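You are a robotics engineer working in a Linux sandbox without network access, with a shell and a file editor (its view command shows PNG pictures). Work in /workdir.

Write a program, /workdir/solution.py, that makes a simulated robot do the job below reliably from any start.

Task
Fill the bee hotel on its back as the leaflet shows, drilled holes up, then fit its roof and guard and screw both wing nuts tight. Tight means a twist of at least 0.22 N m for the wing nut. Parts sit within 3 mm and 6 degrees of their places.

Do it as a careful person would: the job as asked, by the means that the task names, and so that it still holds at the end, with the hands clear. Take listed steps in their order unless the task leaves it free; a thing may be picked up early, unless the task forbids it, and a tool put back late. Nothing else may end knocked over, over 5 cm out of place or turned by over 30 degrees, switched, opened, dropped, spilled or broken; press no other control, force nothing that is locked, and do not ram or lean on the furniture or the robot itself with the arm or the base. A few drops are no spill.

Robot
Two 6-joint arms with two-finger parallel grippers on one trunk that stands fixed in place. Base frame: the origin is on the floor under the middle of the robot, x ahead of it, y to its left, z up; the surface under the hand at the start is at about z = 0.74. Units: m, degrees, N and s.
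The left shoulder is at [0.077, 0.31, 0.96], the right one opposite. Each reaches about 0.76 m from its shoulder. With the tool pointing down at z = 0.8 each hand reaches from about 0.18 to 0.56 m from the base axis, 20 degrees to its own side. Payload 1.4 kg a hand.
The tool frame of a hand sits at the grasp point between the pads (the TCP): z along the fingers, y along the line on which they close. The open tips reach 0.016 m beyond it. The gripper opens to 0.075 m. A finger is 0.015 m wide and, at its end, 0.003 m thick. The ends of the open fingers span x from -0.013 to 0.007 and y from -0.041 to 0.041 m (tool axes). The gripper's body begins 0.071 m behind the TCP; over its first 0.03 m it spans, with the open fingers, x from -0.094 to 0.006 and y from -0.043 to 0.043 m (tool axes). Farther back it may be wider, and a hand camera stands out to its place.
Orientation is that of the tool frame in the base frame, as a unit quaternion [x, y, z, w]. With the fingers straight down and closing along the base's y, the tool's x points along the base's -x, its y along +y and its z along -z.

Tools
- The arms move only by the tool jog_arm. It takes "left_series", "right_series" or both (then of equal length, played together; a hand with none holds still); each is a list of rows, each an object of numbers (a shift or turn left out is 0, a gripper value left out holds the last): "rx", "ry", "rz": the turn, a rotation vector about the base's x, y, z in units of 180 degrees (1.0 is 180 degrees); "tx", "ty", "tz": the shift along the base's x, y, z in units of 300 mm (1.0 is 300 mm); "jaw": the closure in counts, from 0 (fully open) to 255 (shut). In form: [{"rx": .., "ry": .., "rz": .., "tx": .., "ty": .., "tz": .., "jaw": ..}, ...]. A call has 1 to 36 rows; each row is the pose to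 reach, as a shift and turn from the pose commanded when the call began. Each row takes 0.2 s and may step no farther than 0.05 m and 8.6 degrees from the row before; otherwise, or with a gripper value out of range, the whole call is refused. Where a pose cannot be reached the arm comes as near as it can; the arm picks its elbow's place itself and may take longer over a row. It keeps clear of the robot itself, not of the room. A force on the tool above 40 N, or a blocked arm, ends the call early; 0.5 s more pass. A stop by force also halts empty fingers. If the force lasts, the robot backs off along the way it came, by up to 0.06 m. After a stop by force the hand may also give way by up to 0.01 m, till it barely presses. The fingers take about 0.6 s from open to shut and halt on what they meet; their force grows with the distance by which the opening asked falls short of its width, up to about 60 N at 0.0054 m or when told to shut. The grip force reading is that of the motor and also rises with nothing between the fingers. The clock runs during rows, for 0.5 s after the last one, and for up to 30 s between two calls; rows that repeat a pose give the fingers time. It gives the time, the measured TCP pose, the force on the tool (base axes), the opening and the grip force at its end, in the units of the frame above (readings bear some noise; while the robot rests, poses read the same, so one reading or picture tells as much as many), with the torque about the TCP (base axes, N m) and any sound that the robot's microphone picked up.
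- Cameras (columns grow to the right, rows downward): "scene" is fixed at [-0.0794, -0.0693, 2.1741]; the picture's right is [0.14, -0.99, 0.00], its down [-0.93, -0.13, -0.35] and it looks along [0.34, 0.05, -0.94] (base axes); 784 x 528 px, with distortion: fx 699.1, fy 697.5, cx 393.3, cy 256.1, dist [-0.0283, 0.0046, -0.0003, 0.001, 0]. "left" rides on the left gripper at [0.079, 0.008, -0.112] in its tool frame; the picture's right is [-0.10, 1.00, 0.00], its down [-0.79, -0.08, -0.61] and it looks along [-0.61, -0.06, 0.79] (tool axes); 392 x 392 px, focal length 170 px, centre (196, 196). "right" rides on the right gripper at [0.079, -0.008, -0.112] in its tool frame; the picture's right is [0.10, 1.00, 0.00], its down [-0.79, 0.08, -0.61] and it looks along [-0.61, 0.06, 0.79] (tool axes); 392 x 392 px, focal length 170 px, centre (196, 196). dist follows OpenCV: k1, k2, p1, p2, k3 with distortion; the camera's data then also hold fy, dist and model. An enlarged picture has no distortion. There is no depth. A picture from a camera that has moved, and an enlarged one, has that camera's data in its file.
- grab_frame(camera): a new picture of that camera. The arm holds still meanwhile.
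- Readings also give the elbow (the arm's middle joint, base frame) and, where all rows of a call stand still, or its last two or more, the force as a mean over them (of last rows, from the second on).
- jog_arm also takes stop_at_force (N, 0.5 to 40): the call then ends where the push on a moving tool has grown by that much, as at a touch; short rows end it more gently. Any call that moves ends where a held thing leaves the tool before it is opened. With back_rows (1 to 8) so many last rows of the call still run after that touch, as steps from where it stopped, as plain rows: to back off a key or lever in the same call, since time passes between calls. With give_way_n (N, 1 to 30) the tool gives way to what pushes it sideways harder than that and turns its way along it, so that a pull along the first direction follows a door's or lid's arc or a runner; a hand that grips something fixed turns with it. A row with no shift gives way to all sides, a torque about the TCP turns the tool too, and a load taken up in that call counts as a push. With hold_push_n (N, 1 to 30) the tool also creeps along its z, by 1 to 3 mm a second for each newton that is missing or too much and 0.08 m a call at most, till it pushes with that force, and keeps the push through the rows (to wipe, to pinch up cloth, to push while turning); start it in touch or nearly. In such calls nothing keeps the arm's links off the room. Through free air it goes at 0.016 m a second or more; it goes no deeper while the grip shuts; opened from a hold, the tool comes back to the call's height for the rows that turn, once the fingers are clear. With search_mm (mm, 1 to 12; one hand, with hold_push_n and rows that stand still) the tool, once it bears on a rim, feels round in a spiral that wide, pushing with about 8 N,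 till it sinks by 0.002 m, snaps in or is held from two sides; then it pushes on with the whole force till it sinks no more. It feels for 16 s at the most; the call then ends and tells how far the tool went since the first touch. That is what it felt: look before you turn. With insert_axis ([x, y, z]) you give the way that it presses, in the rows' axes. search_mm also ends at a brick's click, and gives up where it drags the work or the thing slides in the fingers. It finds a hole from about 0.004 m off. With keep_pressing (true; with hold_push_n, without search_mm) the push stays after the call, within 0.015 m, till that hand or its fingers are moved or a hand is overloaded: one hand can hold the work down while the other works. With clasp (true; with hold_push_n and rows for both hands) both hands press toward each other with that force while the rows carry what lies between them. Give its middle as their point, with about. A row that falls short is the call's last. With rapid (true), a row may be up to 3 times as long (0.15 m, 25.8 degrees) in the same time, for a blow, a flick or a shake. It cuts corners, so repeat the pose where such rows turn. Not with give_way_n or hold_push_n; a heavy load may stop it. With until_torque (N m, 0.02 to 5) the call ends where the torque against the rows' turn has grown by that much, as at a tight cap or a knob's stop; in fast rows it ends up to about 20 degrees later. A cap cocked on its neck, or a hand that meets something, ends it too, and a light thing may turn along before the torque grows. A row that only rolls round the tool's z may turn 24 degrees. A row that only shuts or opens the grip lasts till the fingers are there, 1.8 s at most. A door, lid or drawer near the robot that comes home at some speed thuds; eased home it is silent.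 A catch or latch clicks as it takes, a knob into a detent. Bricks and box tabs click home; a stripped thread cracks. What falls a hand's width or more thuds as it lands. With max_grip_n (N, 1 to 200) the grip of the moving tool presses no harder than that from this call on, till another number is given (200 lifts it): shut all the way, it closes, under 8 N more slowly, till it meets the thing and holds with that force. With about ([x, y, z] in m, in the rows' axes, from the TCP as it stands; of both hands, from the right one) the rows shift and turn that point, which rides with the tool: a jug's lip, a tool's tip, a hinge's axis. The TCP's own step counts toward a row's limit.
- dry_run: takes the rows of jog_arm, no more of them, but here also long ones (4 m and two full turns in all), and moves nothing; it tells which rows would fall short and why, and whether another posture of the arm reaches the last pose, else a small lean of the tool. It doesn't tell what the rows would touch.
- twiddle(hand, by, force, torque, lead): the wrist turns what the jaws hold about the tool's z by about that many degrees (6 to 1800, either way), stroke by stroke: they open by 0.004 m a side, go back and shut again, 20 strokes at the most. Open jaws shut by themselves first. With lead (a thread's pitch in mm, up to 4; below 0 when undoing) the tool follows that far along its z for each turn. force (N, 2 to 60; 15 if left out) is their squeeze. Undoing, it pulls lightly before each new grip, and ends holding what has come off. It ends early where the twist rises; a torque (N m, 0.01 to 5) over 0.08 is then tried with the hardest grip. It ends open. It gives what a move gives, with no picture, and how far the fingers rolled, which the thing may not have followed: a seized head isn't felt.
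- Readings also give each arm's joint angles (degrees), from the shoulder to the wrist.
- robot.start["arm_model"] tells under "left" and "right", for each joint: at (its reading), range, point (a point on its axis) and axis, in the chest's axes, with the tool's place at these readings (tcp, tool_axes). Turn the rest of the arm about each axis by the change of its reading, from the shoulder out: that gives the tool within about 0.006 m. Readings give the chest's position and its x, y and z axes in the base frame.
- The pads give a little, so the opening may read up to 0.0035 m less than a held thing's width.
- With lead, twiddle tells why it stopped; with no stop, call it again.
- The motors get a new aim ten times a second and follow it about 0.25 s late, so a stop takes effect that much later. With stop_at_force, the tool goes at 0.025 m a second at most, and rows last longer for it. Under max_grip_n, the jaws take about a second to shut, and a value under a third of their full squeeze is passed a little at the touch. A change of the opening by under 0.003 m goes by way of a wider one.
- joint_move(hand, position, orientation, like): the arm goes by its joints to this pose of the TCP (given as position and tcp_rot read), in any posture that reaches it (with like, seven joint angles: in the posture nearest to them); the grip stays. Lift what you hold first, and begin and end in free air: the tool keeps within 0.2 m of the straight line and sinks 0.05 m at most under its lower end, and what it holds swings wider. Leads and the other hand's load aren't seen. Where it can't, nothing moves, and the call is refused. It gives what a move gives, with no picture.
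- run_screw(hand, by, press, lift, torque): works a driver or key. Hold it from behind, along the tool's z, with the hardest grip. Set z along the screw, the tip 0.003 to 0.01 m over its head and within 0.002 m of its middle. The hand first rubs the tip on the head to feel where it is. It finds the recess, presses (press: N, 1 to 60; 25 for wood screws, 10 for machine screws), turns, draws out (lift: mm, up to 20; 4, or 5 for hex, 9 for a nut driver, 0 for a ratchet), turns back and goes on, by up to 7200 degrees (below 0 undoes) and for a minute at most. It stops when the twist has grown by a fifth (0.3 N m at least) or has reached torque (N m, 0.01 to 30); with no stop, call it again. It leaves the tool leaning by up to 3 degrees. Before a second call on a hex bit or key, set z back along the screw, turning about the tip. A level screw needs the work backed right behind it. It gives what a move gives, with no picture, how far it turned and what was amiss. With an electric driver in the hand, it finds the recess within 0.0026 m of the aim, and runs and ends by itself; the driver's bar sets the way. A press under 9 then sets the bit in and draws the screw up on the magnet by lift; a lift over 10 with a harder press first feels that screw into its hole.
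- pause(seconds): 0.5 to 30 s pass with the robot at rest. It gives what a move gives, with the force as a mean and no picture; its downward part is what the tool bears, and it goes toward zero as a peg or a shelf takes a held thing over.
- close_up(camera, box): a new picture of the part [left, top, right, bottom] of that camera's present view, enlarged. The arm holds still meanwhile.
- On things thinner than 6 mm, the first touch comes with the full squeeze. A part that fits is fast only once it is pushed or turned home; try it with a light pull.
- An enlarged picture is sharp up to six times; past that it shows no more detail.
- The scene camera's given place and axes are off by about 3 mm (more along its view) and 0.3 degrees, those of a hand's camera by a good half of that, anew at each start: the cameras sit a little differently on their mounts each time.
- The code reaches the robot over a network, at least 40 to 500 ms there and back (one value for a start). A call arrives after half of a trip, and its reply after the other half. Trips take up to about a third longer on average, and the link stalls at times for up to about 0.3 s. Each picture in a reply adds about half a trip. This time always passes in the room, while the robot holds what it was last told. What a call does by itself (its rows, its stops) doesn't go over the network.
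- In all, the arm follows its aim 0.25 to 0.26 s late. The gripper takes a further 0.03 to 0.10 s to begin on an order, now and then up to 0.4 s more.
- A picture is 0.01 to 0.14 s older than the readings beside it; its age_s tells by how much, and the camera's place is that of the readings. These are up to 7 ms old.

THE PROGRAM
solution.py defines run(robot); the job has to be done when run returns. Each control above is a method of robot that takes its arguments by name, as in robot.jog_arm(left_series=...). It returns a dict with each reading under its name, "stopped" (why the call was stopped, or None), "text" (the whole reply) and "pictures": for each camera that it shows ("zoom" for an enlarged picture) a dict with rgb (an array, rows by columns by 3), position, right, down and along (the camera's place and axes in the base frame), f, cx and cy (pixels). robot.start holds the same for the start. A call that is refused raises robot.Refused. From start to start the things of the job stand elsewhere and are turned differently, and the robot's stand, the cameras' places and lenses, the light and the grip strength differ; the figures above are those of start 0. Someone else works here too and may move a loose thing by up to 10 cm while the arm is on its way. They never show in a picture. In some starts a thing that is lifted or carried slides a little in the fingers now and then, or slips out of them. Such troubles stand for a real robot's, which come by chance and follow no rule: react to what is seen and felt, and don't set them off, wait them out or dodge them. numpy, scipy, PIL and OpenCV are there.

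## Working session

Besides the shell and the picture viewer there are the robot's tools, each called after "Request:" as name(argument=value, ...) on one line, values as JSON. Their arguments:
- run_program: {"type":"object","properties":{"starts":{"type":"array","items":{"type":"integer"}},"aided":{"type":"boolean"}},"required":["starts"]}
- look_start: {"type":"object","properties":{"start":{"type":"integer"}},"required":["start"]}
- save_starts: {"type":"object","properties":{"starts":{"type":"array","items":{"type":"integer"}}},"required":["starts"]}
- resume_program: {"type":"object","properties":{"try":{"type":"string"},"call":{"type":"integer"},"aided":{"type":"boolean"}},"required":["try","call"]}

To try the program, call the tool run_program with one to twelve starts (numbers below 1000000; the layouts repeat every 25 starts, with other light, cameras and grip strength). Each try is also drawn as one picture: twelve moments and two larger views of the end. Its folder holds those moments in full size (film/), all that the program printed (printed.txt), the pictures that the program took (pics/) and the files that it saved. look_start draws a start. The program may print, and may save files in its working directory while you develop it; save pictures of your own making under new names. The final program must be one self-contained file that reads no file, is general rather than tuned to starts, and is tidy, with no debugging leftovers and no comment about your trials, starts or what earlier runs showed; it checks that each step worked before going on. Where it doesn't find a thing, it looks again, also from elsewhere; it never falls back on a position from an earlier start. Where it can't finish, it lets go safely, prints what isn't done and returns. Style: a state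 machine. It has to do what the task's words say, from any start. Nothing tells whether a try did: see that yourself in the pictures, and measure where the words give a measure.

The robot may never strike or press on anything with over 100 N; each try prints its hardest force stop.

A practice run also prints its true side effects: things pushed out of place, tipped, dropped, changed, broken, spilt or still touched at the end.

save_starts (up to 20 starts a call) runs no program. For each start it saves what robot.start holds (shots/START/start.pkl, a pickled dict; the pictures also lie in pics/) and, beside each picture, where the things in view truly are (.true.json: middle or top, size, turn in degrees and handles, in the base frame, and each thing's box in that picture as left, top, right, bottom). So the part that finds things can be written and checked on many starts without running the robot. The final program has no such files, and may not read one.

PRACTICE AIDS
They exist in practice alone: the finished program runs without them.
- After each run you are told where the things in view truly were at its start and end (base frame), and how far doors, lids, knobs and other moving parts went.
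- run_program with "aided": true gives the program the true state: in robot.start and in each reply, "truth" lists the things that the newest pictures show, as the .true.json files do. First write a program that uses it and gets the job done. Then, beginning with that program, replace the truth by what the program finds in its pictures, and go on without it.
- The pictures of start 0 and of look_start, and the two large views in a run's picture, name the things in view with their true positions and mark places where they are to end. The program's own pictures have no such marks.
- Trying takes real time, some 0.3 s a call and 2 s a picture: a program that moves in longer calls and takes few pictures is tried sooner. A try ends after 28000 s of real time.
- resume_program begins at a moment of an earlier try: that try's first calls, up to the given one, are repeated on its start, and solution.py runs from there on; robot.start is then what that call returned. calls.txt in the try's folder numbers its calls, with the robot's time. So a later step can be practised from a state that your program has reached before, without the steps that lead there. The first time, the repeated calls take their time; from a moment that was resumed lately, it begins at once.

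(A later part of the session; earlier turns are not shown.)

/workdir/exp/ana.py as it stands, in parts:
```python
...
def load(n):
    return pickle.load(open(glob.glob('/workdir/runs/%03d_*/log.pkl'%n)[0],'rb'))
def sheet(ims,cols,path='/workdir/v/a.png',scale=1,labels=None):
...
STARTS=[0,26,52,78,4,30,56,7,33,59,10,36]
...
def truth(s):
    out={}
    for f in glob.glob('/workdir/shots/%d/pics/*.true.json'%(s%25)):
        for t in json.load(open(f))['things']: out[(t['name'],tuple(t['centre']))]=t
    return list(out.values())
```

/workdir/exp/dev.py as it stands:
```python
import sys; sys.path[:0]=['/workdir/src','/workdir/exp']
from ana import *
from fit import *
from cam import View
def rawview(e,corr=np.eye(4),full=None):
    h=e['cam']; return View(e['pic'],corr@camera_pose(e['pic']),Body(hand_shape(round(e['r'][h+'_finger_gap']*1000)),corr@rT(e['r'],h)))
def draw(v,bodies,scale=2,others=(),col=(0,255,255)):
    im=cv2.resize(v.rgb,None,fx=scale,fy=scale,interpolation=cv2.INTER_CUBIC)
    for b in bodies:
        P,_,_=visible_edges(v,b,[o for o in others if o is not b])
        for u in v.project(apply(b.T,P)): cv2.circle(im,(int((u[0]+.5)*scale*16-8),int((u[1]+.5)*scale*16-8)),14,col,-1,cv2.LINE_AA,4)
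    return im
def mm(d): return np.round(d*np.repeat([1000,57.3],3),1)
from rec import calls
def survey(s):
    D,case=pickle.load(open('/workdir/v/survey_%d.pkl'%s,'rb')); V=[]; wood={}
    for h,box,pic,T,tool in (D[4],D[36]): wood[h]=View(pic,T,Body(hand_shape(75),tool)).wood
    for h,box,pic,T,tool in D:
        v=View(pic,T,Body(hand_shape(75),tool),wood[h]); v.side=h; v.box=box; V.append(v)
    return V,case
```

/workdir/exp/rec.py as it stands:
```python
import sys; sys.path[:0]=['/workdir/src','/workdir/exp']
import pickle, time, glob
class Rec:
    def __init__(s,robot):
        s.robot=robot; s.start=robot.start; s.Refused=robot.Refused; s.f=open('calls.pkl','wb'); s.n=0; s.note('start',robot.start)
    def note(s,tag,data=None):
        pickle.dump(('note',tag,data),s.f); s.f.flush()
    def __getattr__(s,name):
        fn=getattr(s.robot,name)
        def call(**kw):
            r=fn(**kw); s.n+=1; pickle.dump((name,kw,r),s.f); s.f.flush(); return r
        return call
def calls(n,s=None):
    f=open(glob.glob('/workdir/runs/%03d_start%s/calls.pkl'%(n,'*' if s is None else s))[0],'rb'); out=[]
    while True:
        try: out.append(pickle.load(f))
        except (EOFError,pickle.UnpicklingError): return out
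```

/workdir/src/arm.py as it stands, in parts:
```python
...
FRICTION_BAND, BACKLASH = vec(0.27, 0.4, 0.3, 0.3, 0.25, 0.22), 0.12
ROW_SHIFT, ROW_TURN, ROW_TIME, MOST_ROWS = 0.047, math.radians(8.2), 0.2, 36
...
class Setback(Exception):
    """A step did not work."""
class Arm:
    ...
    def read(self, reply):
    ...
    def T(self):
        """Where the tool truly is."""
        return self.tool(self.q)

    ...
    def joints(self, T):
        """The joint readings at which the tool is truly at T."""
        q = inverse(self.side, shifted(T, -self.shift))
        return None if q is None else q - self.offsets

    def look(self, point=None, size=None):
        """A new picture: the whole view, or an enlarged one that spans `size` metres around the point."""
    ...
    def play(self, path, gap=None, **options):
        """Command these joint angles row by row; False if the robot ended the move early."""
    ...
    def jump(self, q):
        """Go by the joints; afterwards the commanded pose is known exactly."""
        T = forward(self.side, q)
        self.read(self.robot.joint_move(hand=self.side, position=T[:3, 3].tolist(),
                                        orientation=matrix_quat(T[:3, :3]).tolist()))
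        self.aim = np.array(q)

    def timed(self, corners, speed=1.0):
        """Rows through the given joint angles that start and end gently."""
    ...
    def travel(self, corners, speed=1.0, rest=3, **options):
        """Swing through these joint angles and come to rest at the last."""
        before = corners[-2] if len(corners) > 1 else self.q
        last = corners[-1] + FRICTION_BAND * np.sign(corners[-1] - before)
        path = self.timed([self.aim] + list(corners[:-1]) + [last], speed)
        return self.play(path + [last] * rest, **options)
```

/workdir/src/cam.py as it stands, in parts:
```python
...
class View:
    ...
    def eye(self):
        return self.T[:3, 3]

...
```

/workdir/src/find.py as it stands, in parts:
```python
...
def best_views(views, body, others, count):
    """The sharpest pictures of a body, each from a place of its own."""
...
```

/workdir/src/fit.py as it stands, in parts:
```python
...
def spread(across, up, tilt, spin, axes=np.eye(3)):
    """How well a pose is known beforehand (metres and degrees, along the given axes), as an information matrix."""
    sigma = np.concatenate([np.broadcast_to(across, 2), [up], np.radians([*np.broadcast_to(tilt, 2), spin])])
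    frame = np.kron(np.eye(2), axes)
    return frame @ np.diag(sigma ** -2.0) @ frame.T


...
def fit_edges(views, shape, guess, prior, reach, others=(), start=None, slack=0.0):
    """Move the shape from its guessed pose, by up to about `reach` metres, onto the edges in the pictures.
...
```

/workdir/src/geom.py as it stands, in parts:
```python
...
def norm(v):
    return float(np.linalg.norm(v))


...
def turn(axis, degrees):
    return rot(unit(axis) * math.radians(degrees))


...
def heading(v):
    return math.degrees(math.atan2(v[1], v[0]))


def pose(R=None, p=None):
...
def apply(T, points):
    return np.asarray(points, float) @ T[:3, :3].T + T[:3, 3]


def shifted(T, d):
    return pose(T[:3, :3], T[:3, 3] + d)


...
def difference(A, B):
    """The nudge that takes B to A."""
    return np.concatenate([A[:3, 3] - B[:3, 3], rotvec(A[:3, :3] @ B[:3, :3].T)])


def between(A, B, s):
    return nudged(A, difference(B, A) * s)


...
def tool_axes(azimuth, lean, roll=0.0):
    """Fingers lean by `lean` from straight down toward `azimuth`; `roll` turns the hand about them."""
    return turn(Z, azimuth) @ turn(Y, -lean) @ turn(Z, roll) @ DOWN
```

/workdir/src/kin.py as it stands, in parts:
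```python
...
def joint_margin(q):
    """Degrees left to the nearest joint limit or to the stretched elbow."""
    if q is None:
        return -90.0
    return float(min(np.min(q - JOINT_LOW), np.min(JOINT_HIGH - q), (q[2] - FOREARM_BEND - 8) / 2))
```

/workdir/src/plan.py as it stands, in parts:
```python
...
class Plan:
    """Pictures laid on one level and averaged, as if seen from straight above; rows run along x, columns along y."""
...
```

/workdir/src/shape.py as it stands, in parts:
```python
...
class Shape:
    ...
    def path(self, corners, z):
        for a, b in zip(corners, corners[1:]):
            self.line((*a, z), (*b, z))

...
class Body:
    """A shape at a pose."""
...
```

View /workdir/start0/pics/000_scene.png

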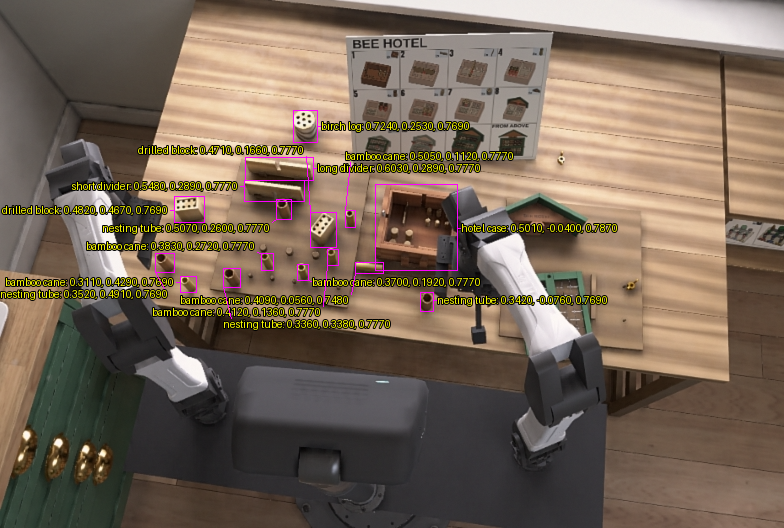

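```bash
cd /workdir; cat exp/t13.py exp/t9.py exp/t7.py exp/t11.py exp/ana.py; tail -5 exp/dev.py; ls v | head -50; ls shots/0 shots/0/pics; python3 -c "
import json;d=json.load(open('/workdir/shots/0/pics/000_scene.true.json'));print(json.dumps(d)[:2500])"
```

```text
from dev import *
from find import *
import time
def tr(s,name): return [t for t in truth(s) if t['name']==name]
for s in map(int,sys.argv[1:]):
    V,case=survey(s); F=Finder([v for v in V if v.box]); known=[Thing(CASE,case)]; t0=time.time()
    for k in (LONG_DIVIDER,SHORT_DIVIDER,LOG,BLOCK,TUBE,CANE):
        sg=F.suggestions(k,known,k.count+4); out=[]; used=[]
        for sc,T in sg:
            m=Body(k.shape,T).middle
            if any(norm((m-u)[:2])<.012 for u in used): continue
            used.append(m); d=min(norm((m-vec(*t['centre']))[:2]) for t in tr(s,k.name))
            out.append('%.2f%s%s'%(sc,'' if T[2,2]>.9 else 'L','*' if d<.008 else '~' if d<.02 else ''))
        print(s,k.name,*out[:k.count+5])
    print(time.time()-t0)
# recalibrate the run-15 dataset with the new model; store the survey views in v/survey_S.pkl
from dev import *
from calib import *
np.set_printoptions(precision=1,suppress=True)
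S=case_shape()
class R: pass
for s in STARTS:
    C=calls(15,s); r=R(); r.start=C[0][2]; A={h:Arm(r,h) for h in ARM_BASE}; old=[c[2] for c in C if c[0]=='note' and c[1]=='result'][0][2]
    t=[t for t in truth(s) if t['name']=='hotel case'][0]; Rz=turn(Z,t['yaw']); W=pose(Rz,vec(*t['centre'][:2],.74)-Rz@vec(0,.0045,0))
    raw=[(b[2],a[2]['pictures']['zoom']) for a,b in zip(C,C[1:]) if b[0]=='note' and b[1]=='calib']
    sg=[];case=None;qs=[]
    for (h,q,cam,vT,fT,ql,*_),pic in raw:
        a=A[h]; a.q=q; v=View(pic,a.T@nudged(a.camera,a.mount),Body(hand_shape(75),a.T))
        G=v.T@inv(vT)@fT if not any(x.arm is a for x in sg) else case
        f=fit_edges([v],S,G,spread(.01,.006,2,2),.008); f=fit_edges([v],S,G,spread(.02,.02,4,4),.003,start=f.T); qs.append(f.quality)
        if f.quality>.7: sg.append(Sighting(a,v,f)); case,res=calibrate(sg)
    print(s,mm(difference(case,W))[[0,1,2,5]],res,np.round(min(qs),2))
    V=[]
    for a_,b in zip(C,C[1:]):
        if b[0]=='note' and b[1]=='survey':
            h,box,T,tool=b[2]; a=A[h]; a.q=inverse(h,tool)-old[h][0]
            V.append((h,box,list(a_[2]['pictures'].values())[0],a.T@nudged(a.camera,a.mount),a.T))
    pickle.dump((V,case),open('/workdir/v/survey_%d.pkl'%s,'wb'))
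from dev import *
from plan import *
import time
S=case_shape(); P,Tn=top_outline(S,RIM)
def find_case(v):
    p=Plan([v],0.812,(0.2,-0.3),(0.75,0.3),0.003)
    red=np.clip((p.chroma[...,0]-0.5*p.chroma[...,1]-0.02)/0.06,0,1)
    p.edges=cv2.GaussianBlur(p.edges,(0,0),0.7)
    yaws=np.arange(0,180,6); sc=np.array([p.outline_score(P@turn(Z,a).T,Tn@turn(Z,a).T)+0.5*p.mean_over(red,patch(.08,.07,.004)@turn(Z,a).T) for a in yaws])
    fs=[]
    for val,ij in peaks(sc.max(0),3,3):
        a=yaws[sc[:,ij[0],ij[1]].argmax()]
        for k in range(4):
            G=pose(turn(Z,a+90*k),p.place(ij)-RIM*Z); f=fit_edges([v],S,G,spread(.02,.012,3,5),.008); f=fit_edges([v],S,G,spread(.02,.012,3,5),.004,start=f.T); fs.append(f)
    fs.sort(key=lambda f:-f.quality); return fs,red
if __name__=='__main__':
  ims=[]
  for s in STARTS[:12]:
    t=[t for t in truth(s) if t['name']=='hotel case'][0]; R=turn(Z,t['yaw']); W=pose(R,vec(*t['centre'][:2],.74)-R@vec(0,.0045,0))
    zs=[e for e in loads(12,s) if e['kind']=='pic']
    for k in (1,8):
        t0=time.time(); v=rawview(zs[k]); fs,red=find_case(v); f=fs[0]
        other=[g.quality for g in fs if abs(difference(g.T,f.T)[5])>1]
        print(s,k,'%.2f %.2f seen %.2f'%(f.quality,max(other),f.seen),mm(difference(f.T,W)),'%.2f'%(time.time()-t0))
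        ims.append((red[::-1,::-1]*255).astype(np.uint8))
  sheet(ims,8,scale=.7)
from dev import *
from plan import *
np.set_printoptions(precision=2,suppress=True)
out={}
for s in STARTS:
    V,case=survey(s); print(s,V[0].wood,V[-1].wood)
    for t in truth(s):
        c=vec(*t['centre'])+vec(.002,0,0); n=t['name']
        if n not in('bamboo cane','nesting tube','drilled block','birch log','long divider'): continue
        lying=t['tilt']>45; P=c+(0 if lying else -.004)*Z
        cols=[]
        for v in V:
            if v.box and v.shows(P[None],[Body(case_shape(),case)] if 0 else [])[0]:
                d=unit(P-v.eye)
                if -d[2]>.55 and (lying or -d[2]<.9):
                    u=v.project(P).astype(int); cols.append(np.log(np.median(v.tone[u[1]-1:u[1]+2,u[0]-1:u[0]+2].reshape(-1,3),0)))
        if cols:
            r,g,b=np.median(cols,0); out.setdefault((n,lying),[]).append((r-g,g-b,g-np.log(.72)))
for k,v in out.items(): print(k,len(v),np.percentile(v,[0,10,50,90,100],axis=0).T.tolist().__repr__() if 0 else '',*np.percentile(v,[0,10,50,90,100],axis=0).T)
import sys; sys.path.insert(0,'/workdir/src'); sys.path.insert(0,'/workdir/exp')
from drv import *
import glob
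from PIL import Image
np.set_printoptions(precision=4,suppress=True,linewidth=200)
def load(n):
    return pickle.load(open(glob.glob('/workdir/runs/%03d_*/log.pkl'%n)[0],'rb'))
def sheet(ims,cols,path='/workdir/v/a.png',scale=1,labels=None):
    ims=[cv2.resize(np.ascontiguousarray(i),None,fx=scale,fy=scale,interpolation=cv2.INTER_CUBIC if scale>1 else cv2.INTER_AREA) if scale!=1 else np.array(i) for i in ims]
    h=max(i.shape[0] for i in ims); w=max(i.shape[1] for i in ims); rows=(len(ims)+cols-1)//cols
    W=np.zeros((rows*h,cols*w,3),np.uint8)
    for k,i in enumerate(ims):
        if i.ndim==2: i=np.repeat(i[...,None],3,2)
        i=np.ascontiguousarray(i)
        cv2.putText(i,str(labels[k] if labels else k),(3,14),0,0.5,(0,255,255),1)
        W[(k//cols)*h:(k//cols)*h+i.shape[0],(k%cols)*w:(k%cols)*w+i.shape[1]]=i
    Image.fromarray(W).save(path)
def rT(r,h): return pose(quat_matrix(r[h+'_tcp_rot']),r[h+'_position'])
def rq(r,h): return np.array(r[h+'_joint angles'])[[0,1,3,4,5,6]]
import json
STARTS=[0,26,52,78,4,30,56,7,33,59,10,36]
def loads(n,s): return pickle.load(open('/workdir/runs/%03d_start%d/log.pkl'%(n,s),'rb'))
def truth(s):
    out={}
    for f in glob.glob('/workdir/shots/%d/pics/*.true.json'%(s%25)):
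        for t in json.load(open(f))['things']: out[(t['name'],tuple(t['centre']))]=t
    return list(out.values())
    D,case=pickle.load(open('/workdir/v/survey_%d.pkl'%s,'rb')); V=[]; wood={}
    for h,box,pic,T,tool in (D[4],D[36]): wood[h]=View(pic,T,Body(hand_shape(75),tool)).wood
    for h,box,pic,T,tool in D:
        v=View(pic,T,Body(hand_shape(75),tool),wood[h]); v.side=h; v.box=box; V.append(v)
    return V,case
Cs.pkl
Cs2.pkl
Cs3.pkl
a.png
b.png
survey_0.pkl
survey_10.pkl
survey_26.pkl
survey_30.pkl
survey_33.pkl
survey_36.pkl
survey_4.pkl
survey_52.pkl
survey_56.pkl
survey_59.pkl
survey_7.pkl
survey_78.pkl
shots/0:
pics
start.pkl

shots/0/pics:
000_left.json
000_left.png
000_left.true.json
000_right.json
000_right.png
000_right.true.json
000_scene.json
000_scene.png
000_scene.true.json
{"time_s": 0.0, "things": [{"name": "hotel case", "centre": [0.501, -0.04, 0.787], "size": [0.17, 0.157, 0.094], "yaw": 89.0, "tilt": 0, "foot_top_z": [0.74, 0.834], "box": [375, 184, 457, 270]}, {"name": "long divider", "centre": [0.603, 0.289, 0.777], "size": [0.147, 0.008, 0.058], "yaw": -90.0, "tilt": 0, "foot_top_z": [0.748, 0.806], "box": [245, 157, 313, 180]}, {"name": "short divider", "centre": [0.548, 0.289, 0.777], "size": [0.125, 0.008, 0.058], "yaw": -90.0, "tilt": 0, "foot_top_z": [0.748, 0.806], "box": [244, 180, 304, 201]}, {"name": "bamboo cane", "centre": [0.505, 0.112, 0.777], "size": [0.018, 0.018, 0.058], "yaw": 65.0, "tilt": 0, "foot_top_z": [0.748, 0.806], "box": [345, 210, 355, 227]}, {"name": "bamboo cane", "centre": [0.37, 0.192, 0.777], "size": [0.018, 0.018, 0.058], "yaw": 174.0, "tilt": 0, "foot_top_z": [0.748, 0.806], "box": [297, 264, 308, 280]}, {"name": "bamboo cane", "centre": [0.409, 0.056, 0.748], "size": [0.018, 0.018, 0.058], "yaw": -180.0,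 "tilt": 90, "foot_top_z": [0.737, 0.76], "box": [355, 262, 383, 273]}, {"name": "bamboo cane", "centre": [0.383, 0.272, 0.777], "size": [0.018, 0.018, 0.058], "yaw": 92.0, "tilt": 0, "foot_top_z": [0.748, 0.806], "box": [261, 253, 273, 270]}, {"name": "bamboo cane", "centre": [0.311, 0.429, 0.769], "size": [0.018, 0.018, 0.058], "yaw": 45.0, "tilt": 0, "foot_top_z": [0.74, 0.798], "box": [180, 276, 196, 292]}, {"name": "bamboo cane", "centre": [0.412, 0.136, 0.777], "size": [0.018, 0.018, 0.058], "yaw": 176.0, "tilt": 0, "foot_top_z": [0.748, 0.806], "box": [327, 249, 338, 265]}, {"name": "nesting tube", "centre": [0.507, 0.26, 0.777], "size": [0.024, 0.024, 0.058], "yaw": -23.0, "tilt": 0, "foot_top_z": [0.748, 0.806], "box": [276, 199, 291, 219]}, {"name": "nesting tube", "centre": [0.336, 0.338, 0.777], "size": [0.024, 0.024, 0.058], "yaw": 165.0, "tilt": 0, "foot_top_z": [0.748, 0.806], "box": [223, 268, 240, 287]}, {"name": "nesting tube", "centre": [0.352, 0.491, 0.769], "size": [0.024, 0.024, 0.058], "yaw": -104.0, "tilt": 0, "foot_top_z": [0.74, 0.798], "box": [155, 253, 174, 272]}, {"name": "nesting tube", "centre": [0.342, -0.076, 0.769], "size": [0.024, 0.024, 0.058], "yaw": 135.0, "tilt": 0, "foot_top_z": [0.74, 0.798], "box": [420, 292, 433, 311]}, {"name": "drilled block", "centre": [0.471, 0.166, 0.777], "size": [0.029, 0.051, 0.058], "yaw": 64.0, "tilt": 0, "foot_top_z": [0.748, 0.806], "box": [310, 212, 336, 247]}, {"name": "drilled block", "centre": [0.482, 0.467, 0
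```

```bash
cd /workdir; export OMP_NUM_THREADS=1; sed -i "s#    pickle.dump((V,case),open('/workdir/v/survey_%d.pkl'%s,'wb'))#    pickle.dump((V,case),open('/workdir/v/survey_%d.pkl'%s,'wb')); pickle.dump(({h:(a.offsets,a.shift,a.mount,a.camera,{k:x for k,x in a.lens.items()}) for h,a in A.items()},case,len([c for c in C if c[0]!='note'])),open('/workdir/v/cal_%d.pkl'%s,'wb'))#" exp/t9.py; cd exp; python3 t9.py >/dev/null; cat > t14.py <<'E'
from dev import *
from plan import *
ims=[]
for s in STARTS:
    V,case=survey(s); cal=pickle.load(open('/workdir/v/cal_%d.pkl'%s,'rb'))
    d=[t for t in truth(s) if t['name']=='long divider'][0]
    print(s,np.round(case[:2,3],3),round(heading(case[:,0])),d['centre'][:2],cal[2])
    p=Plan([v for v in V if v.box],.79,(.19,-.68),(.84,.68),.0026)
    ims.append((np.clip(p.colour**2*1.25,0,1)*255).astype(np.uint8)[::-1,::-1])
sheet(ims,3,labels=STARTS)
E
python3 t14.py; tail -3 ../runs/015_start0/calls.txt | cut -c1-200
```

```text
0 [ 0.508 -0.039] 89 [0.603, 0.289] 114
26 [0.46  0.045] -140 [0.555, 0.39] 114
52 [0.475 0.047] -103 [0.605, 0.39] 114
78 [ 0.474 -0.004] -90 [0.605, 0.34] 114
4 [0.402 0.032] -29 [0.605, 0.39] 114
30 [ 0.391 -0.008] -122 [0.605, 0.34] 114
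56 [ 0.472 -0.055] -90 [0.605, 0.29] 114
7 [ 0.364 -0.019] -91 [0.555, 0.29] 114
33 [0.49 0.08] -91 [0.655, 0.39] 114
59 [ 0.451 -0.064] 15 [0.605, 0.29] 114
10 [0.455 0.024] 94 [0.605, 0.34] 114
36 [ 0.389 -0.057] -171 [0.605, 0.29] 114
112 143.3 s close_up
113 143.5 s close_up
114 146.2 s jog_arm
```

View /workdir/v/a.png

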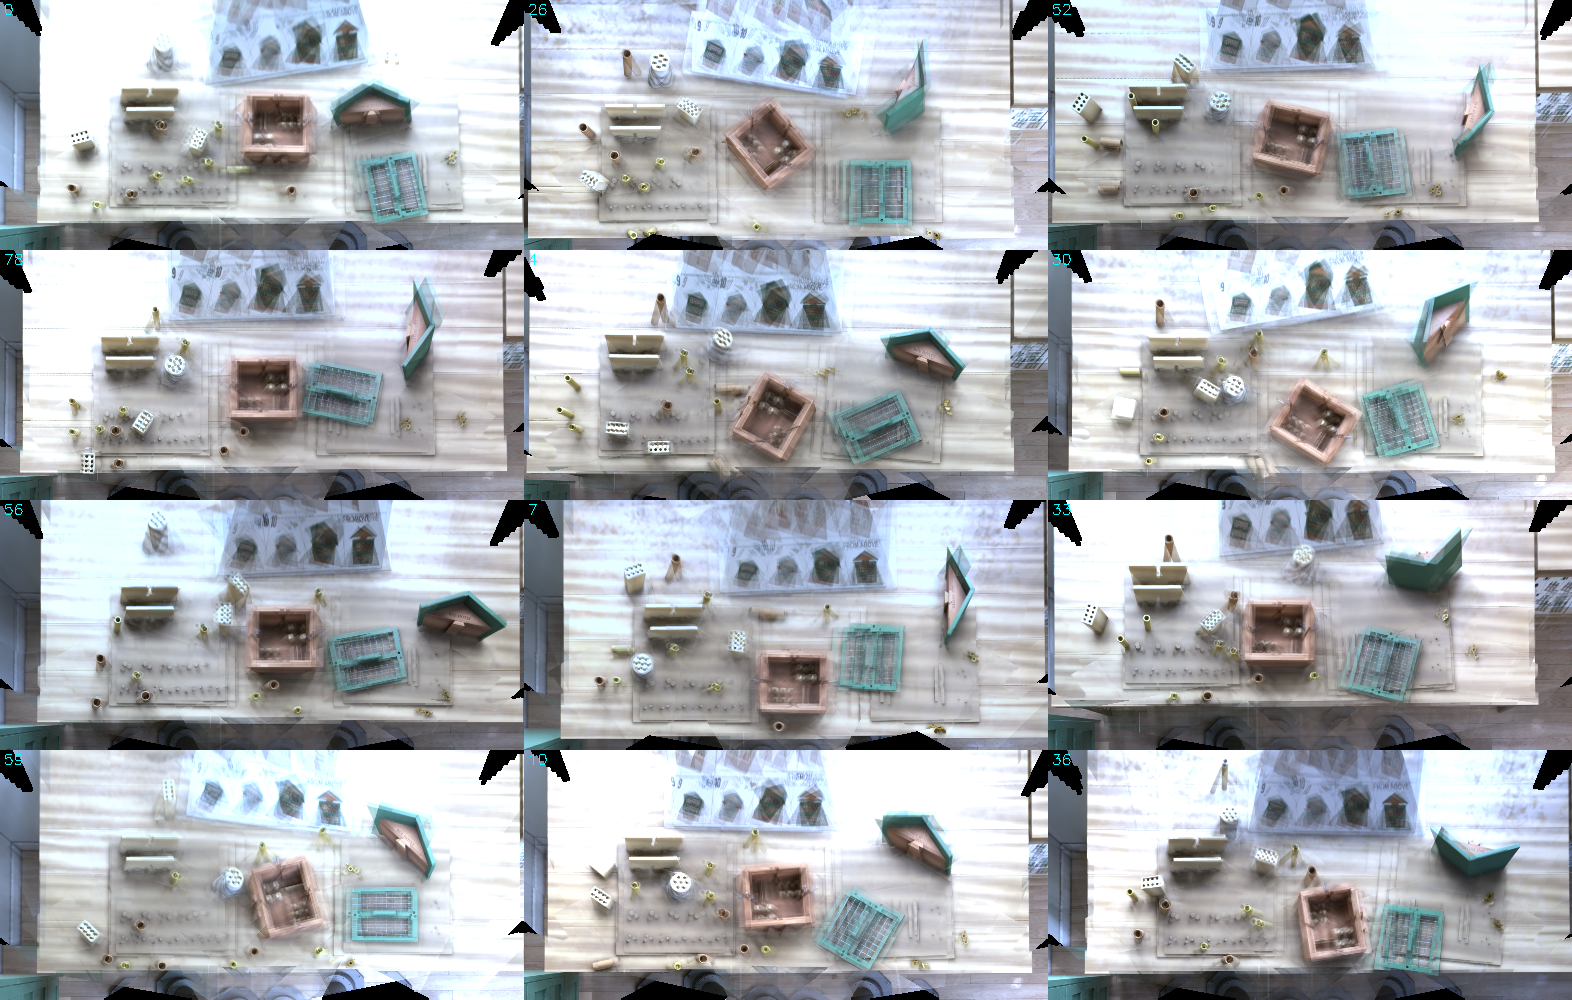

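```bash
cd /workdir
cat > exp/lab.py <<'E'
from dev import *
from rec import Rec
from calib import *
np.set_printoptions(precision=1,suppress=True)
SHAKE=vec(.6,1,-1,1,.7,.7); FADE=(1.2,-1,.8,-.65,.5,-.4,.3,-.2,0)
class Lab(Arm):
    def __init__(s,robot,side,cal):
        s.robot,s.side=robot,side; s.offsets,s.shift,s.mount,s.camera,s.lens=cal; s.q=s.wood=None
        s.read(robot.start); s.sag=np.zeros(6); s.aim=s.q.copy()
    def settle(s,T,tol=.001,tries=3,rest=3):
        q=s.joints(T)
        for _ in range(tries):
            c=q+s.sag; s.play(s.timed([s.aim,c])+[c+a*SHAKE for a in FADE]+[c]*rest); s.sag=c-s.q
            if norm((s.T-T)[:3,3])<tol: break
        return mm(difference(s.T,T))
    def line(s,A,B,speed):
        d=difference(B,A); n=max(2,int(max(norm(d[:3]),norm(d[3:])*.15)/speed/ROW_TIME+.999))
        return [s.joints(between(A,B,k/n)) for k in range(n+1)]
    def glide(s,A,B,speed=.03,rest=0,band=1,**o):
        L=np.array(s.line(A,B,speed)); d=L[-1]-L[0]; lead=band*FRICTION_BAND*np.clip(d/.4,-1,1)
        P=list(L[1:]+s.sag+lead); ok=s.play(P+[P[-1]]*rest,**o); return ok
    def grip(s,gap,n=1,**o): return s.play([s.aim]*n,gap=gap,**o)
    def go(s,*Ts,**o): return s.travel([s.joints(T)+s.sag for T in Ts],**o)
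    def force(s): return np.array(s.reply.get(s.side+'_mean force',s.reply[s.side+'_ft_force']))
    def resync(s): s.jump(s.q+s.sag)
def setup(robot,s):
    robot=Rec(robot); cal,case,_=pickle.load(open('/workdir/v/cal_%d.pkl'%s,'rb')); A={h:Lab(robot,h,cal[h]) for h in ARM_BASE}
    V,_=survey(s); A['left'].wood=V[0].wood; A['right'].wood=V[-1].wood
    return robot,A,case
def grip_at(p,az,lean=0,roll=0): return pose(tool_axes(az,lean,roll),p)
def azim(a,p): return heading(p-ARM_BASE[a.side])
PICS=[]
def show(v,bodies,name=None,cols=3):
    PICS.append(draw(v,bodies,1.3,bodies)); sheet(PICS[-12:],cols,'/workdir/v/a.png')
def survey_fit(s,kind,T,**k):
    from find import best_views
    V,case=survey(s); vs=best_views([v for v in V if v.box],Body(kind.shape,T),[],4)
    return fit_edges(vs,kind.shape,T,spread(.005,.001,.3,k.get('spin',3)),.005,slack=.0008)
def look_held(a,shape,held,case,point,size,others=(),loose=1):
    v=a.look(point,size); G=a.T@held
    c=fit_edges([v],CASE.shape,case,spread(.003,.002,.5,1),.003,[Body(shape,G)]+list(others))
    f=fit_edges([v],shape,G,spread((.003*loose,.0007),.002*loose,(.4,2*loose),.4 ,a.T[:3,:3]),.003*loose,[c])
    show(v,[c,f]); return f,c
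E
cat > solution.py <<'E'
import sys; sys.path[:0]=['/workdir/src','/workdir/exp']
from lab import *
def run(robot):
    robot,A,case=setup(robot,7); a=A['left']; a.resync()
    K=LONG_DIVIDER; part=survey_fit(7,K,pose(turn(Z,-90),vec(.557,.29,TRAY))).T
    G=grip_at(apply(part,vec(.02,0,LENGTH-.008)),heading(part[:,0])+180,0,0)
    print('q',a.joints(G)); up=shifted(G,.06*Z)
    a.go(shifted(G,.13*Z),gap=.035,rest=0); print(a.settle(up,.002))
    v=a.look(apply(part,vec(0,0,.03)),.2); f=fit_edges([v],K.shape,part,spread(.005,.002,.3,2),.004); show(v,[f]); print('refit',mm(difference(f.T,part)),f.quality)
    G=f.T@inv(part)@G; part=f.T
    a.glide(up,G,.06,rest=2); print('at grip',mm(difference(a.T,G)))
    a.grip(0,max_grip_n=30); print('gap',a.gap,mm(difference(a.T,G)))
    held=inv(a.T)@part; held[1,3]=0
    a.glide(G,shifted(G,.1*Z),.08)
    goal=case@pose(None,vec(0,0,RIM+.012))
    a.go(shifted(goal@inv(held),.04*Z),rest=0)
    for k in range(3):
        goal=case@pose(None,vec(0,0,RIM+.012))
        print('settle',a.settle(goal@inv(held),.001,2),a.sag)
        f,c=look_held(a,K.shape,held,case,apply(goal,vec(0,0,0)),.22); held=inv(a.T)@f.T; case=c.T
        print('rel',mm(difference(inv(case)@f.T,np.eye(4))),'%.2f %.2f'%(f.quality,c.quality),mm(difference(held,np.eye(4)))[:3])
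    T0=a.T
    for z in (.002,-.006,-.02):
        T1=case@pose(None,vec(0,0,RIM+z))@inv(held); a.glide(T0,T1,.015,rest=4); T0=T1
        f,c=look_held(a,K.shape,held,case,apply(goal,vec(0,0,0)),.22)
        print(z,'rel',mm(difference(inv(c.T)@f.T,np.eye(4))),'arm',mm(difference(inv(case)@a.T@held,np.eye(4))),a.force())
    pickle.dump((held,case,a.sag),open('/workdir/v/state.pkl','wb'))
E
```

```text
(no output)
```

Request:
resume_program(try="015_start7", call=114)

```text
start 7: the program crashed; ended at 193 s after 19 calls; force stops 0; side effects: hotel long is still touched; picture: runs/016_start7/film.png
truly, at the start (base frame, m): hotel case middle [0.367, -0.019, 0.787], turned -91.0 degrees; long divider middle [0.555, 0.29, 0.777], turned -90.0 degrees; short divider middle [0.5, 0.29, 0.777], turned -90.0 degrees; bamboo cane middle [0.352, 0.181, 0.777], turned 74.0 degrees; bamboo cane middle [0.451, 0.29, 0.777], turned 155.0 degrees; bamboo cane middle [0.468, 0.429, 0.748], turned -179.0 degrees; bamboo cane middle [0.582, 0.203, 0.777], turned 94.0 degrees; bamboo cane middle [0.372, 0.439, 0.769], turned -159.0 degrees; bamboo cane middle [0.553, -0.107, 0.769], turned -127.0 degrees; nesting tube middle [0.371, 0.482, 0.769], turned -19.0 degrees; nesting tube middle [0.25, 0.018, 0.769], turned 111.0 degrees; nesting tube middle [0.566, 0.041, 0.751], turned -5.0 degrees; nesting tube middle [0.679, 0.282, 0.769], turned -114.0 degrees; drilled block middle [0.649, 0.389, 0.769], turned -161.0 degrees; drilled block middle [0.463, 0.122, 0.777], turned 85.0 degrees; birch log middle [0.411, 0.372, 0.777], turned -158.0 degrees
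truly, at the end (base frame, m): hotel case middle [0.367, -0.019, 0.787], turned -91.0 degrees; long divider middle [0.447, 0.051, 0.881], turned -94.0 degrees; short divider middle [0.5, 0.29, 0.777], turned -90.0 degrees; bamboo cane middle [0.352, 0.181, 0.777], turned 74.0 degrees; bamboo cane middle [0.468, 0.429, 0.748], turned -179.0 degrees; bamboo cane middle [0.372, 0.439, 0.769], turned -159.0 degrees; bamboo cane middle [0.553, -0.107, 0.769], turned -127.0 degrees; nesting tube middle [0.371, 0.482, 0.769], turned -19.0 degrees; nesting tube middle [0.25, 0.018, 0.769], turned 111.0 degrees; nesting tube middle [0.566, 0.041, 0.751], turned -5.0 degrees; nesting tube middle [0.679, 0.282, 0.769], turned -114.0 degrees; drilled block middle [0.649, 0.389, 0.769], turned -161.0 degrees; drilled block middle [0.463, 0.122, 0.777], turned 85.0 degrees; birch log middle [0.411, 0.372, 0.777], turned -158.0 degrees; gable roof middle [0.575, -0.441, 0.791], turned 179.0 degrees; mesh guard middle [0.44, -0.218, 0.764], turned 176.0 degrees
q [-1.6 59.3 57.6 62.1 90.5 90.1]
[ 0.2 -0.8 -0.4  0.1 -0.1 -0. ]
refit [ 0.5 -0.6  2.6  0.1 -0.3 -0.1] 0.8550135696920266
at grip [-2.1 -1.2  0.7 -0.   0.4 -0.1]
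gap 0.007 [-2.6 -1.4 -5.8 -0.1  0.4 -0.2]
settle [95.7 85.3 35.1  0.1  0.5 -0.8] [ 34.1 -13.7  39.5 -26.8   0.6  35.1]
rel [-87.   94.6 118.2  -0.5   0.3  -0.7] 0.93 0.76 [-21.4  -0.7  44.7]
settle [89.7 78.  30.5 -0.2  0.3 -1.8] [ 66.  -25.5  73.9 -50.    1.2  69.9]
rel [-79.8  88.9 114.   -0.3  -0.3  -1.7] 0.90 0.77 [-21.3  -0.8  44.8]
settle [83.6 70.8 27.9 -0.6  0.3 -2.9] [ 95.9 -36.  104.2 -69.8   2.8 104.9]
rel [-72.2  82.6 110.1  -0.6  -0.5  -2.8] 0.94 0.79 [-21.3  -0.8  44.9]
Traceback (most recent call last):
  File "solution.py", line 24, in run
    T1=case@pose(None,vec(0,0,RIM+z))@inv(held); a.glide(T0,T1,.015,rest=4); T0=T1
                                                 ~~~~~~~^^^^^^^^^^^^^^^^^^^
  File "/workdir/exp/lab.py", line 21, in glide
    P=list(L[1:]+s.sag+lead); ok=s.play(P+[P[-1]]*rest,**o); return ok
                                 ~~~~~~^^^^^^^^^^^^^^^^^^^^
  File "/workdir/src/arm.py", line 83, in play
    self.read(self.robot.jog_arm(**{self.side + "_series": rows}, **options))
              ~~~~~~~~~~~~~~~~~~^^^^^^^^^^^^^^^^^^^^^^^^^^^^^^^^^^^^^^^^^^^^
  File "/workdir/exp/rec.py", line 11, in call
    r=fn(**kw); s.n+=1; pickle.dump((name,kw,r),s.f); s.f.flush(); return r
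Refused: row 1 steps farther than a row can; nothing moved
```

```bash
cd /workdir; cat runs/016_start7/calls.txt | tail -22; cd exp; python3 - <<'E'
from dev import *
for n,kw,r in calls(16):
    if n=='jog_arm': print(len(kw['left_series']),r['stopped'],[k for k in r if 'reach' in k or 'short' in k],r['left_position'],r['text'][:0])
for n,kw,r in calls(16):
    if n=='jog_arm' and (r['stopped'] or any('reach' in k for k in r)): print(r['text']); break
E
```

```text
111 160.5 s close_up
112 160.8 s close_up
113 161.2 s close_up
114 164.0 s jog_arm
115 164.9 s joint_move
116 167.0 s jog_arm
117 172.0 s jog_arm
118 175.3 s jog_arm
119 175.6 s close_up
120 178.0 s jog_arm
121 180.1 s jog_arm
122 182.2 s jog_arm
123 184.4 s jog_arm
124 185.3 s jog_arm
125 186.2 s jog_arm
126 186.4 s close_up
127 187.8 s jog_arm
128 188.7 s jog_arm
129 188.9 s close_up
130 190.4 s jog_arm
131 191.3 s jog_arm
132 191.5 s close_up
13 None ['left hand out of reach, approached as far as the arm can'] [0.4047, 0.4897, 0.9872] 
21 None [] [0.5591, 0.2727, 0.8559] 
13 None [] [0.5576, 0.2698, 0.8565] 
7 None [] [0.5558, 0.2702, 0.8001] 
1 None [] [0.5552, 0.2694, 0.7937] 
7 None [] [0.5593, 0.2708, 0.9073] 
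11 None ['left hand out of reach, approached as far as the arm can'] [0.4653, 0.0463, 0.9096] 
18 None ['left hand out of reach, approached as far as the arm can'] [0.4634, 0.0448, 0.9079] 
20 None ['left hand out of reach, approached as far as the arm can'] [0.4591, 0.0413, 0.9061] 
23 None ['left hand out of reach, approached as far as the arm can'] [0.457, 0.0377, 0.9053] 
25 None ['left hand out of reach, approached as far as the arm can'] [0.4525, 0.0342, 0.902] 
27 None ['left hand out of reach, approached as far as the arm can'] [0.4497, 0.0305, 0.9012] 
28 None ['left hand out of reach, approached as far as the arm can'] [0.4459, 0.0264, 0.9001] 
clock: 167.0
left_position: [0.4047, 0.4897, 0.9872]
left_tcp_rot: [-0.607, 0.795, 0.001, 0.009]
left_ft_force: [-5.2, -4.3, -2.4]
left_wrist_torque: [0.02, -0.03, 0.02]
left_finger_gap: 0.0349
left_grasp_force: 0.0
left_joint angles: [-33.0, 35.7, 0.0, 55.7, 87.5, 90.1, 41.6]
left_elbow: [0.2053, 0.3938, 1.1731]
left hand out of reach, approached as far as the arm can: row 6 (row 6: joint 4 at its end (1 is at the shoulder); short by 0.012 m and 1.0 degrees)
right_position: [0.2069, -0.56, 1.009]
right_tcp_rot: [0.499, 0.866, -0.001, 0.004]
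right_ft_force: [0.4, -0.7, -0.3]
right_wrist_torque: [0.0, 0.03, -0.03]
right_finger_gap: 0.0753
right_grasp_force: 0.1
right_joint angles: [-60.5, 15.6, 0.0, 80.1, 83.9, 89.9, -0.6]
right_elbow: [0.1056, -0.3781, 1.2156]
left joints allow a turn about the tool's z of: [10.0, -70.0]
chest position: [-0.0, -0.0, 0.9598]
chest axes: [[1.0, -0.0001, 0.0], [0.0001, 1.0, 0.0], [0.0, 0.0, 1.0]]
```

```bash
cd /workdir; python3 - <<'E'
s=open('exp/lab.py').read()
s=s.replace("""        P=list(L[1:]+s.sag+lead); ok=s.play(P+[P[-1]]*rest,**o); return ok""","""        P=list(L[1:]+s.sag+lead); P=s.timed([s.aim,P[0]])[:-1]+P; ok=s.play(P+([P[-1]]*3+[L[-1]+s.sag]*rest if rest else []),**o); return ok
    def play(s,path,gap=None,**o):
        for q in path: assert joint_margin(q)>-2,q
        ok=Arm.play(s,path,gap,**o)
        if any('out of reach' in k for k in s.reply): raise Setback([l for l in s.reply['text'].split('\\n') if 'out of reach' in l])
        return ok
    def best(s,Ts): return max(Ts,key=lambda T:joint_margin(s.joints(T)))""")
open('exp/lab.py','w').write(s)
s=open('solution.py').read()
s=s.replace("a.go(shifted(G,.13*Z),gap=.035,rest=0)","a.go(grip_at(vec(.33,.45,1.0),20,20,40),shifted(G,.1*Z),gap=.035,rest=0)")
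s=s.replace("    goal=case@pose(None,vec(0,0,RIM+.012))\n    a.go(","    case0=case; F=pose(turn(Z,180))\n    goal=case@pose(None,vec(0,0,RIM+.012))@F\n    a.go(")
s=s.replace("        goal=case@pose(None,vec(0,0,RIM+.012))\n","        goal=case@pose(None,vec(0,0,RIM+.012))@F\n")
s=s.replace("RIM+z))@inv(held)","RIM+z))@F@inv(held)").replace("@f.T,np.eye(4))","@f.T,F)").replace("@held,np.eye(4))","@held,F)")
open('solution.py','w').write(s)
E
```

```text
(no output)
```

Request:
resume_program(try="015_start7", call=114)

```text
start 7: the program ran to its end; ended at 220 s after 23 calls; force stops 0; side effects: hotel long is still touched; picture: runs/017_start7/film.png
truly, at the start (base frame, m): hotel case middle [0.367, -0.019, 0.787], turned -91.0 degrees; long divider middle [0.555, 0.29, 0.777], turned -90.0 degrees; short divider middle [0.5, 0.29, 0.777], turned -90.0 degrees; bamboo cane middle [0.352, 0.181, 0.777], turned 74.0 degrees; bamboo cane middle [0.451, 0.29, 0.777], turned 155.0 degrees; bamboo cane middle [0.468, 0.429, 0.748], turned -179.0 degrees; bamboo cane middle [0.582, 0.203, 0.777], turned 94.0 degrees; bamboo cane middle [0.372, 0.439, 0.769], turned -159.0 degrees; bamboo cane middle [0.553, -0.107, 0.769], turned -127.0 degrees; nesting tube middle [0.371, 0.482, 0.769], turned -19.0 degrees; nesting tube middle [0.25, 0.018, 0.769], turned 111.0 degrees; nesting tube middle [0.566, 0.041, 0.751], turned -5.0 degrees; nesting tube middle [0.679, 0.282, 0.769], turned -114.0 degrees; drilled block middle [0.649, 0.389, 0.769], turned -161.0 degrees; drilled block middle [0.463, 0.122, 0.777], turned 85.0 degrees; birch log middle [0.411, 0.372, 0.777], turned -158.0 degrees
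truly, at the end (base frame, m): hotel case middle [0.367, -0.019, 0.787], turned -91.0 degrees; long divider middle [0.362, -0.018, 0.83], turned 89.0 degrees; short divider middle [0.5, 0.29, 0.777], turned -90.0 degrees; bamboo cane middle [0.451, 0.29, 0.777], turned 155.0 degrees; bamboo cane middle [0.468, 0.429, 0.748], turned -179.0 degrees; bamboo cane middle [0.582, 0.203, 0.777], turned 94.0 degrees; bamboo cane middle [0.372, 0.439, 0.769], turned -159.0 degrees; bamboo cane middle [0.553, -0.107, 0.769], turned -127.0 degrees; nesting tube middle [0.371, 0.482, 0.769], turned -19.0 degrees; nesting tube middle [0.25, 0.018, 0.769], turned 111.0 degrees; nesting tube middle [0.566, 0.041, 0.751], turned -5.0 degrees; nesting tube middle [0.679, 0.282, 0.769], turned -114.0 degrees; drilled block middle [0.649, 0.389, 0.769], turned -161.0 degrees; drilled block middle [0.463, 0.122, 0.777], turned 85.0 degrees; birch log middle [0.411, 0.372, 0.777], turned -158.0 degrees; gable roof middle [0.575, -0.441, 0.791], turned 179.0 degrees
q [-1.6 59.3 57.6 62.1 90.5 90.1]
[-1.1  0.2 -1.5 -0.1  0.4 -0.1]
refit [0.3 0.5 2.4 0.2 0.1 0.1] 0.8818860868793346
at grip [ 0.5 -0.2 -0.  -0.1 -0.1  0. ]
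gap 0.0071 [ 0.1  0.   2.2  0.   0.2 -0. ]
settle [-0.8  0.   0.7 -0.1 -0.1 -0. ] [-0.1  0.  -0.3  0.2 -0.1  0.1]
rel [-0.2  1.  84.8 -0.   0.2  0.2] 0.73 0.81 [-19.2  -0.1  51.3]
settle [0.1 0.7 0.1 0.2 0.1 0. ] [ 0.  -0.1  0.  -0.1 -0.1 -0.1]
rel [-3.  -0.2 89.6 -0.8  0.9 -0.6] 0.84 0.81 [-16.9  -0.3  45.7]
settle [-0.1  0.8 -0.8  0.3  0.1  0.1] [ 0.1 -0.2 -0.2 -0.2 -0.2 -0.1]
rel [-1.4  0.1 85.4 -0.3  0.2  0. ] 0.88 0.82 [-16.3  -0.2  43.1]
0.002 rel [-1.6  0.  80.   0.1 -0.  -0.1] arm [-1.2 -0.  78.9  0.  -0.1 -0.1] [0.1 1.  0.3]
-0.006 rel [-5.   0.2 73.4  0.2  0.2 -0.1] arm [-3.2 -0.6 73.7  0.   0.2 -0.1] [-1.8  3.1  1.4]
-0.02 rel [-6.4  0.4 67.6  0.1 -1.5 -0. ] arm [-5.  -1.1 67.1  0.1  0.3 -0.1] [0.1 1.5 4.7]
```

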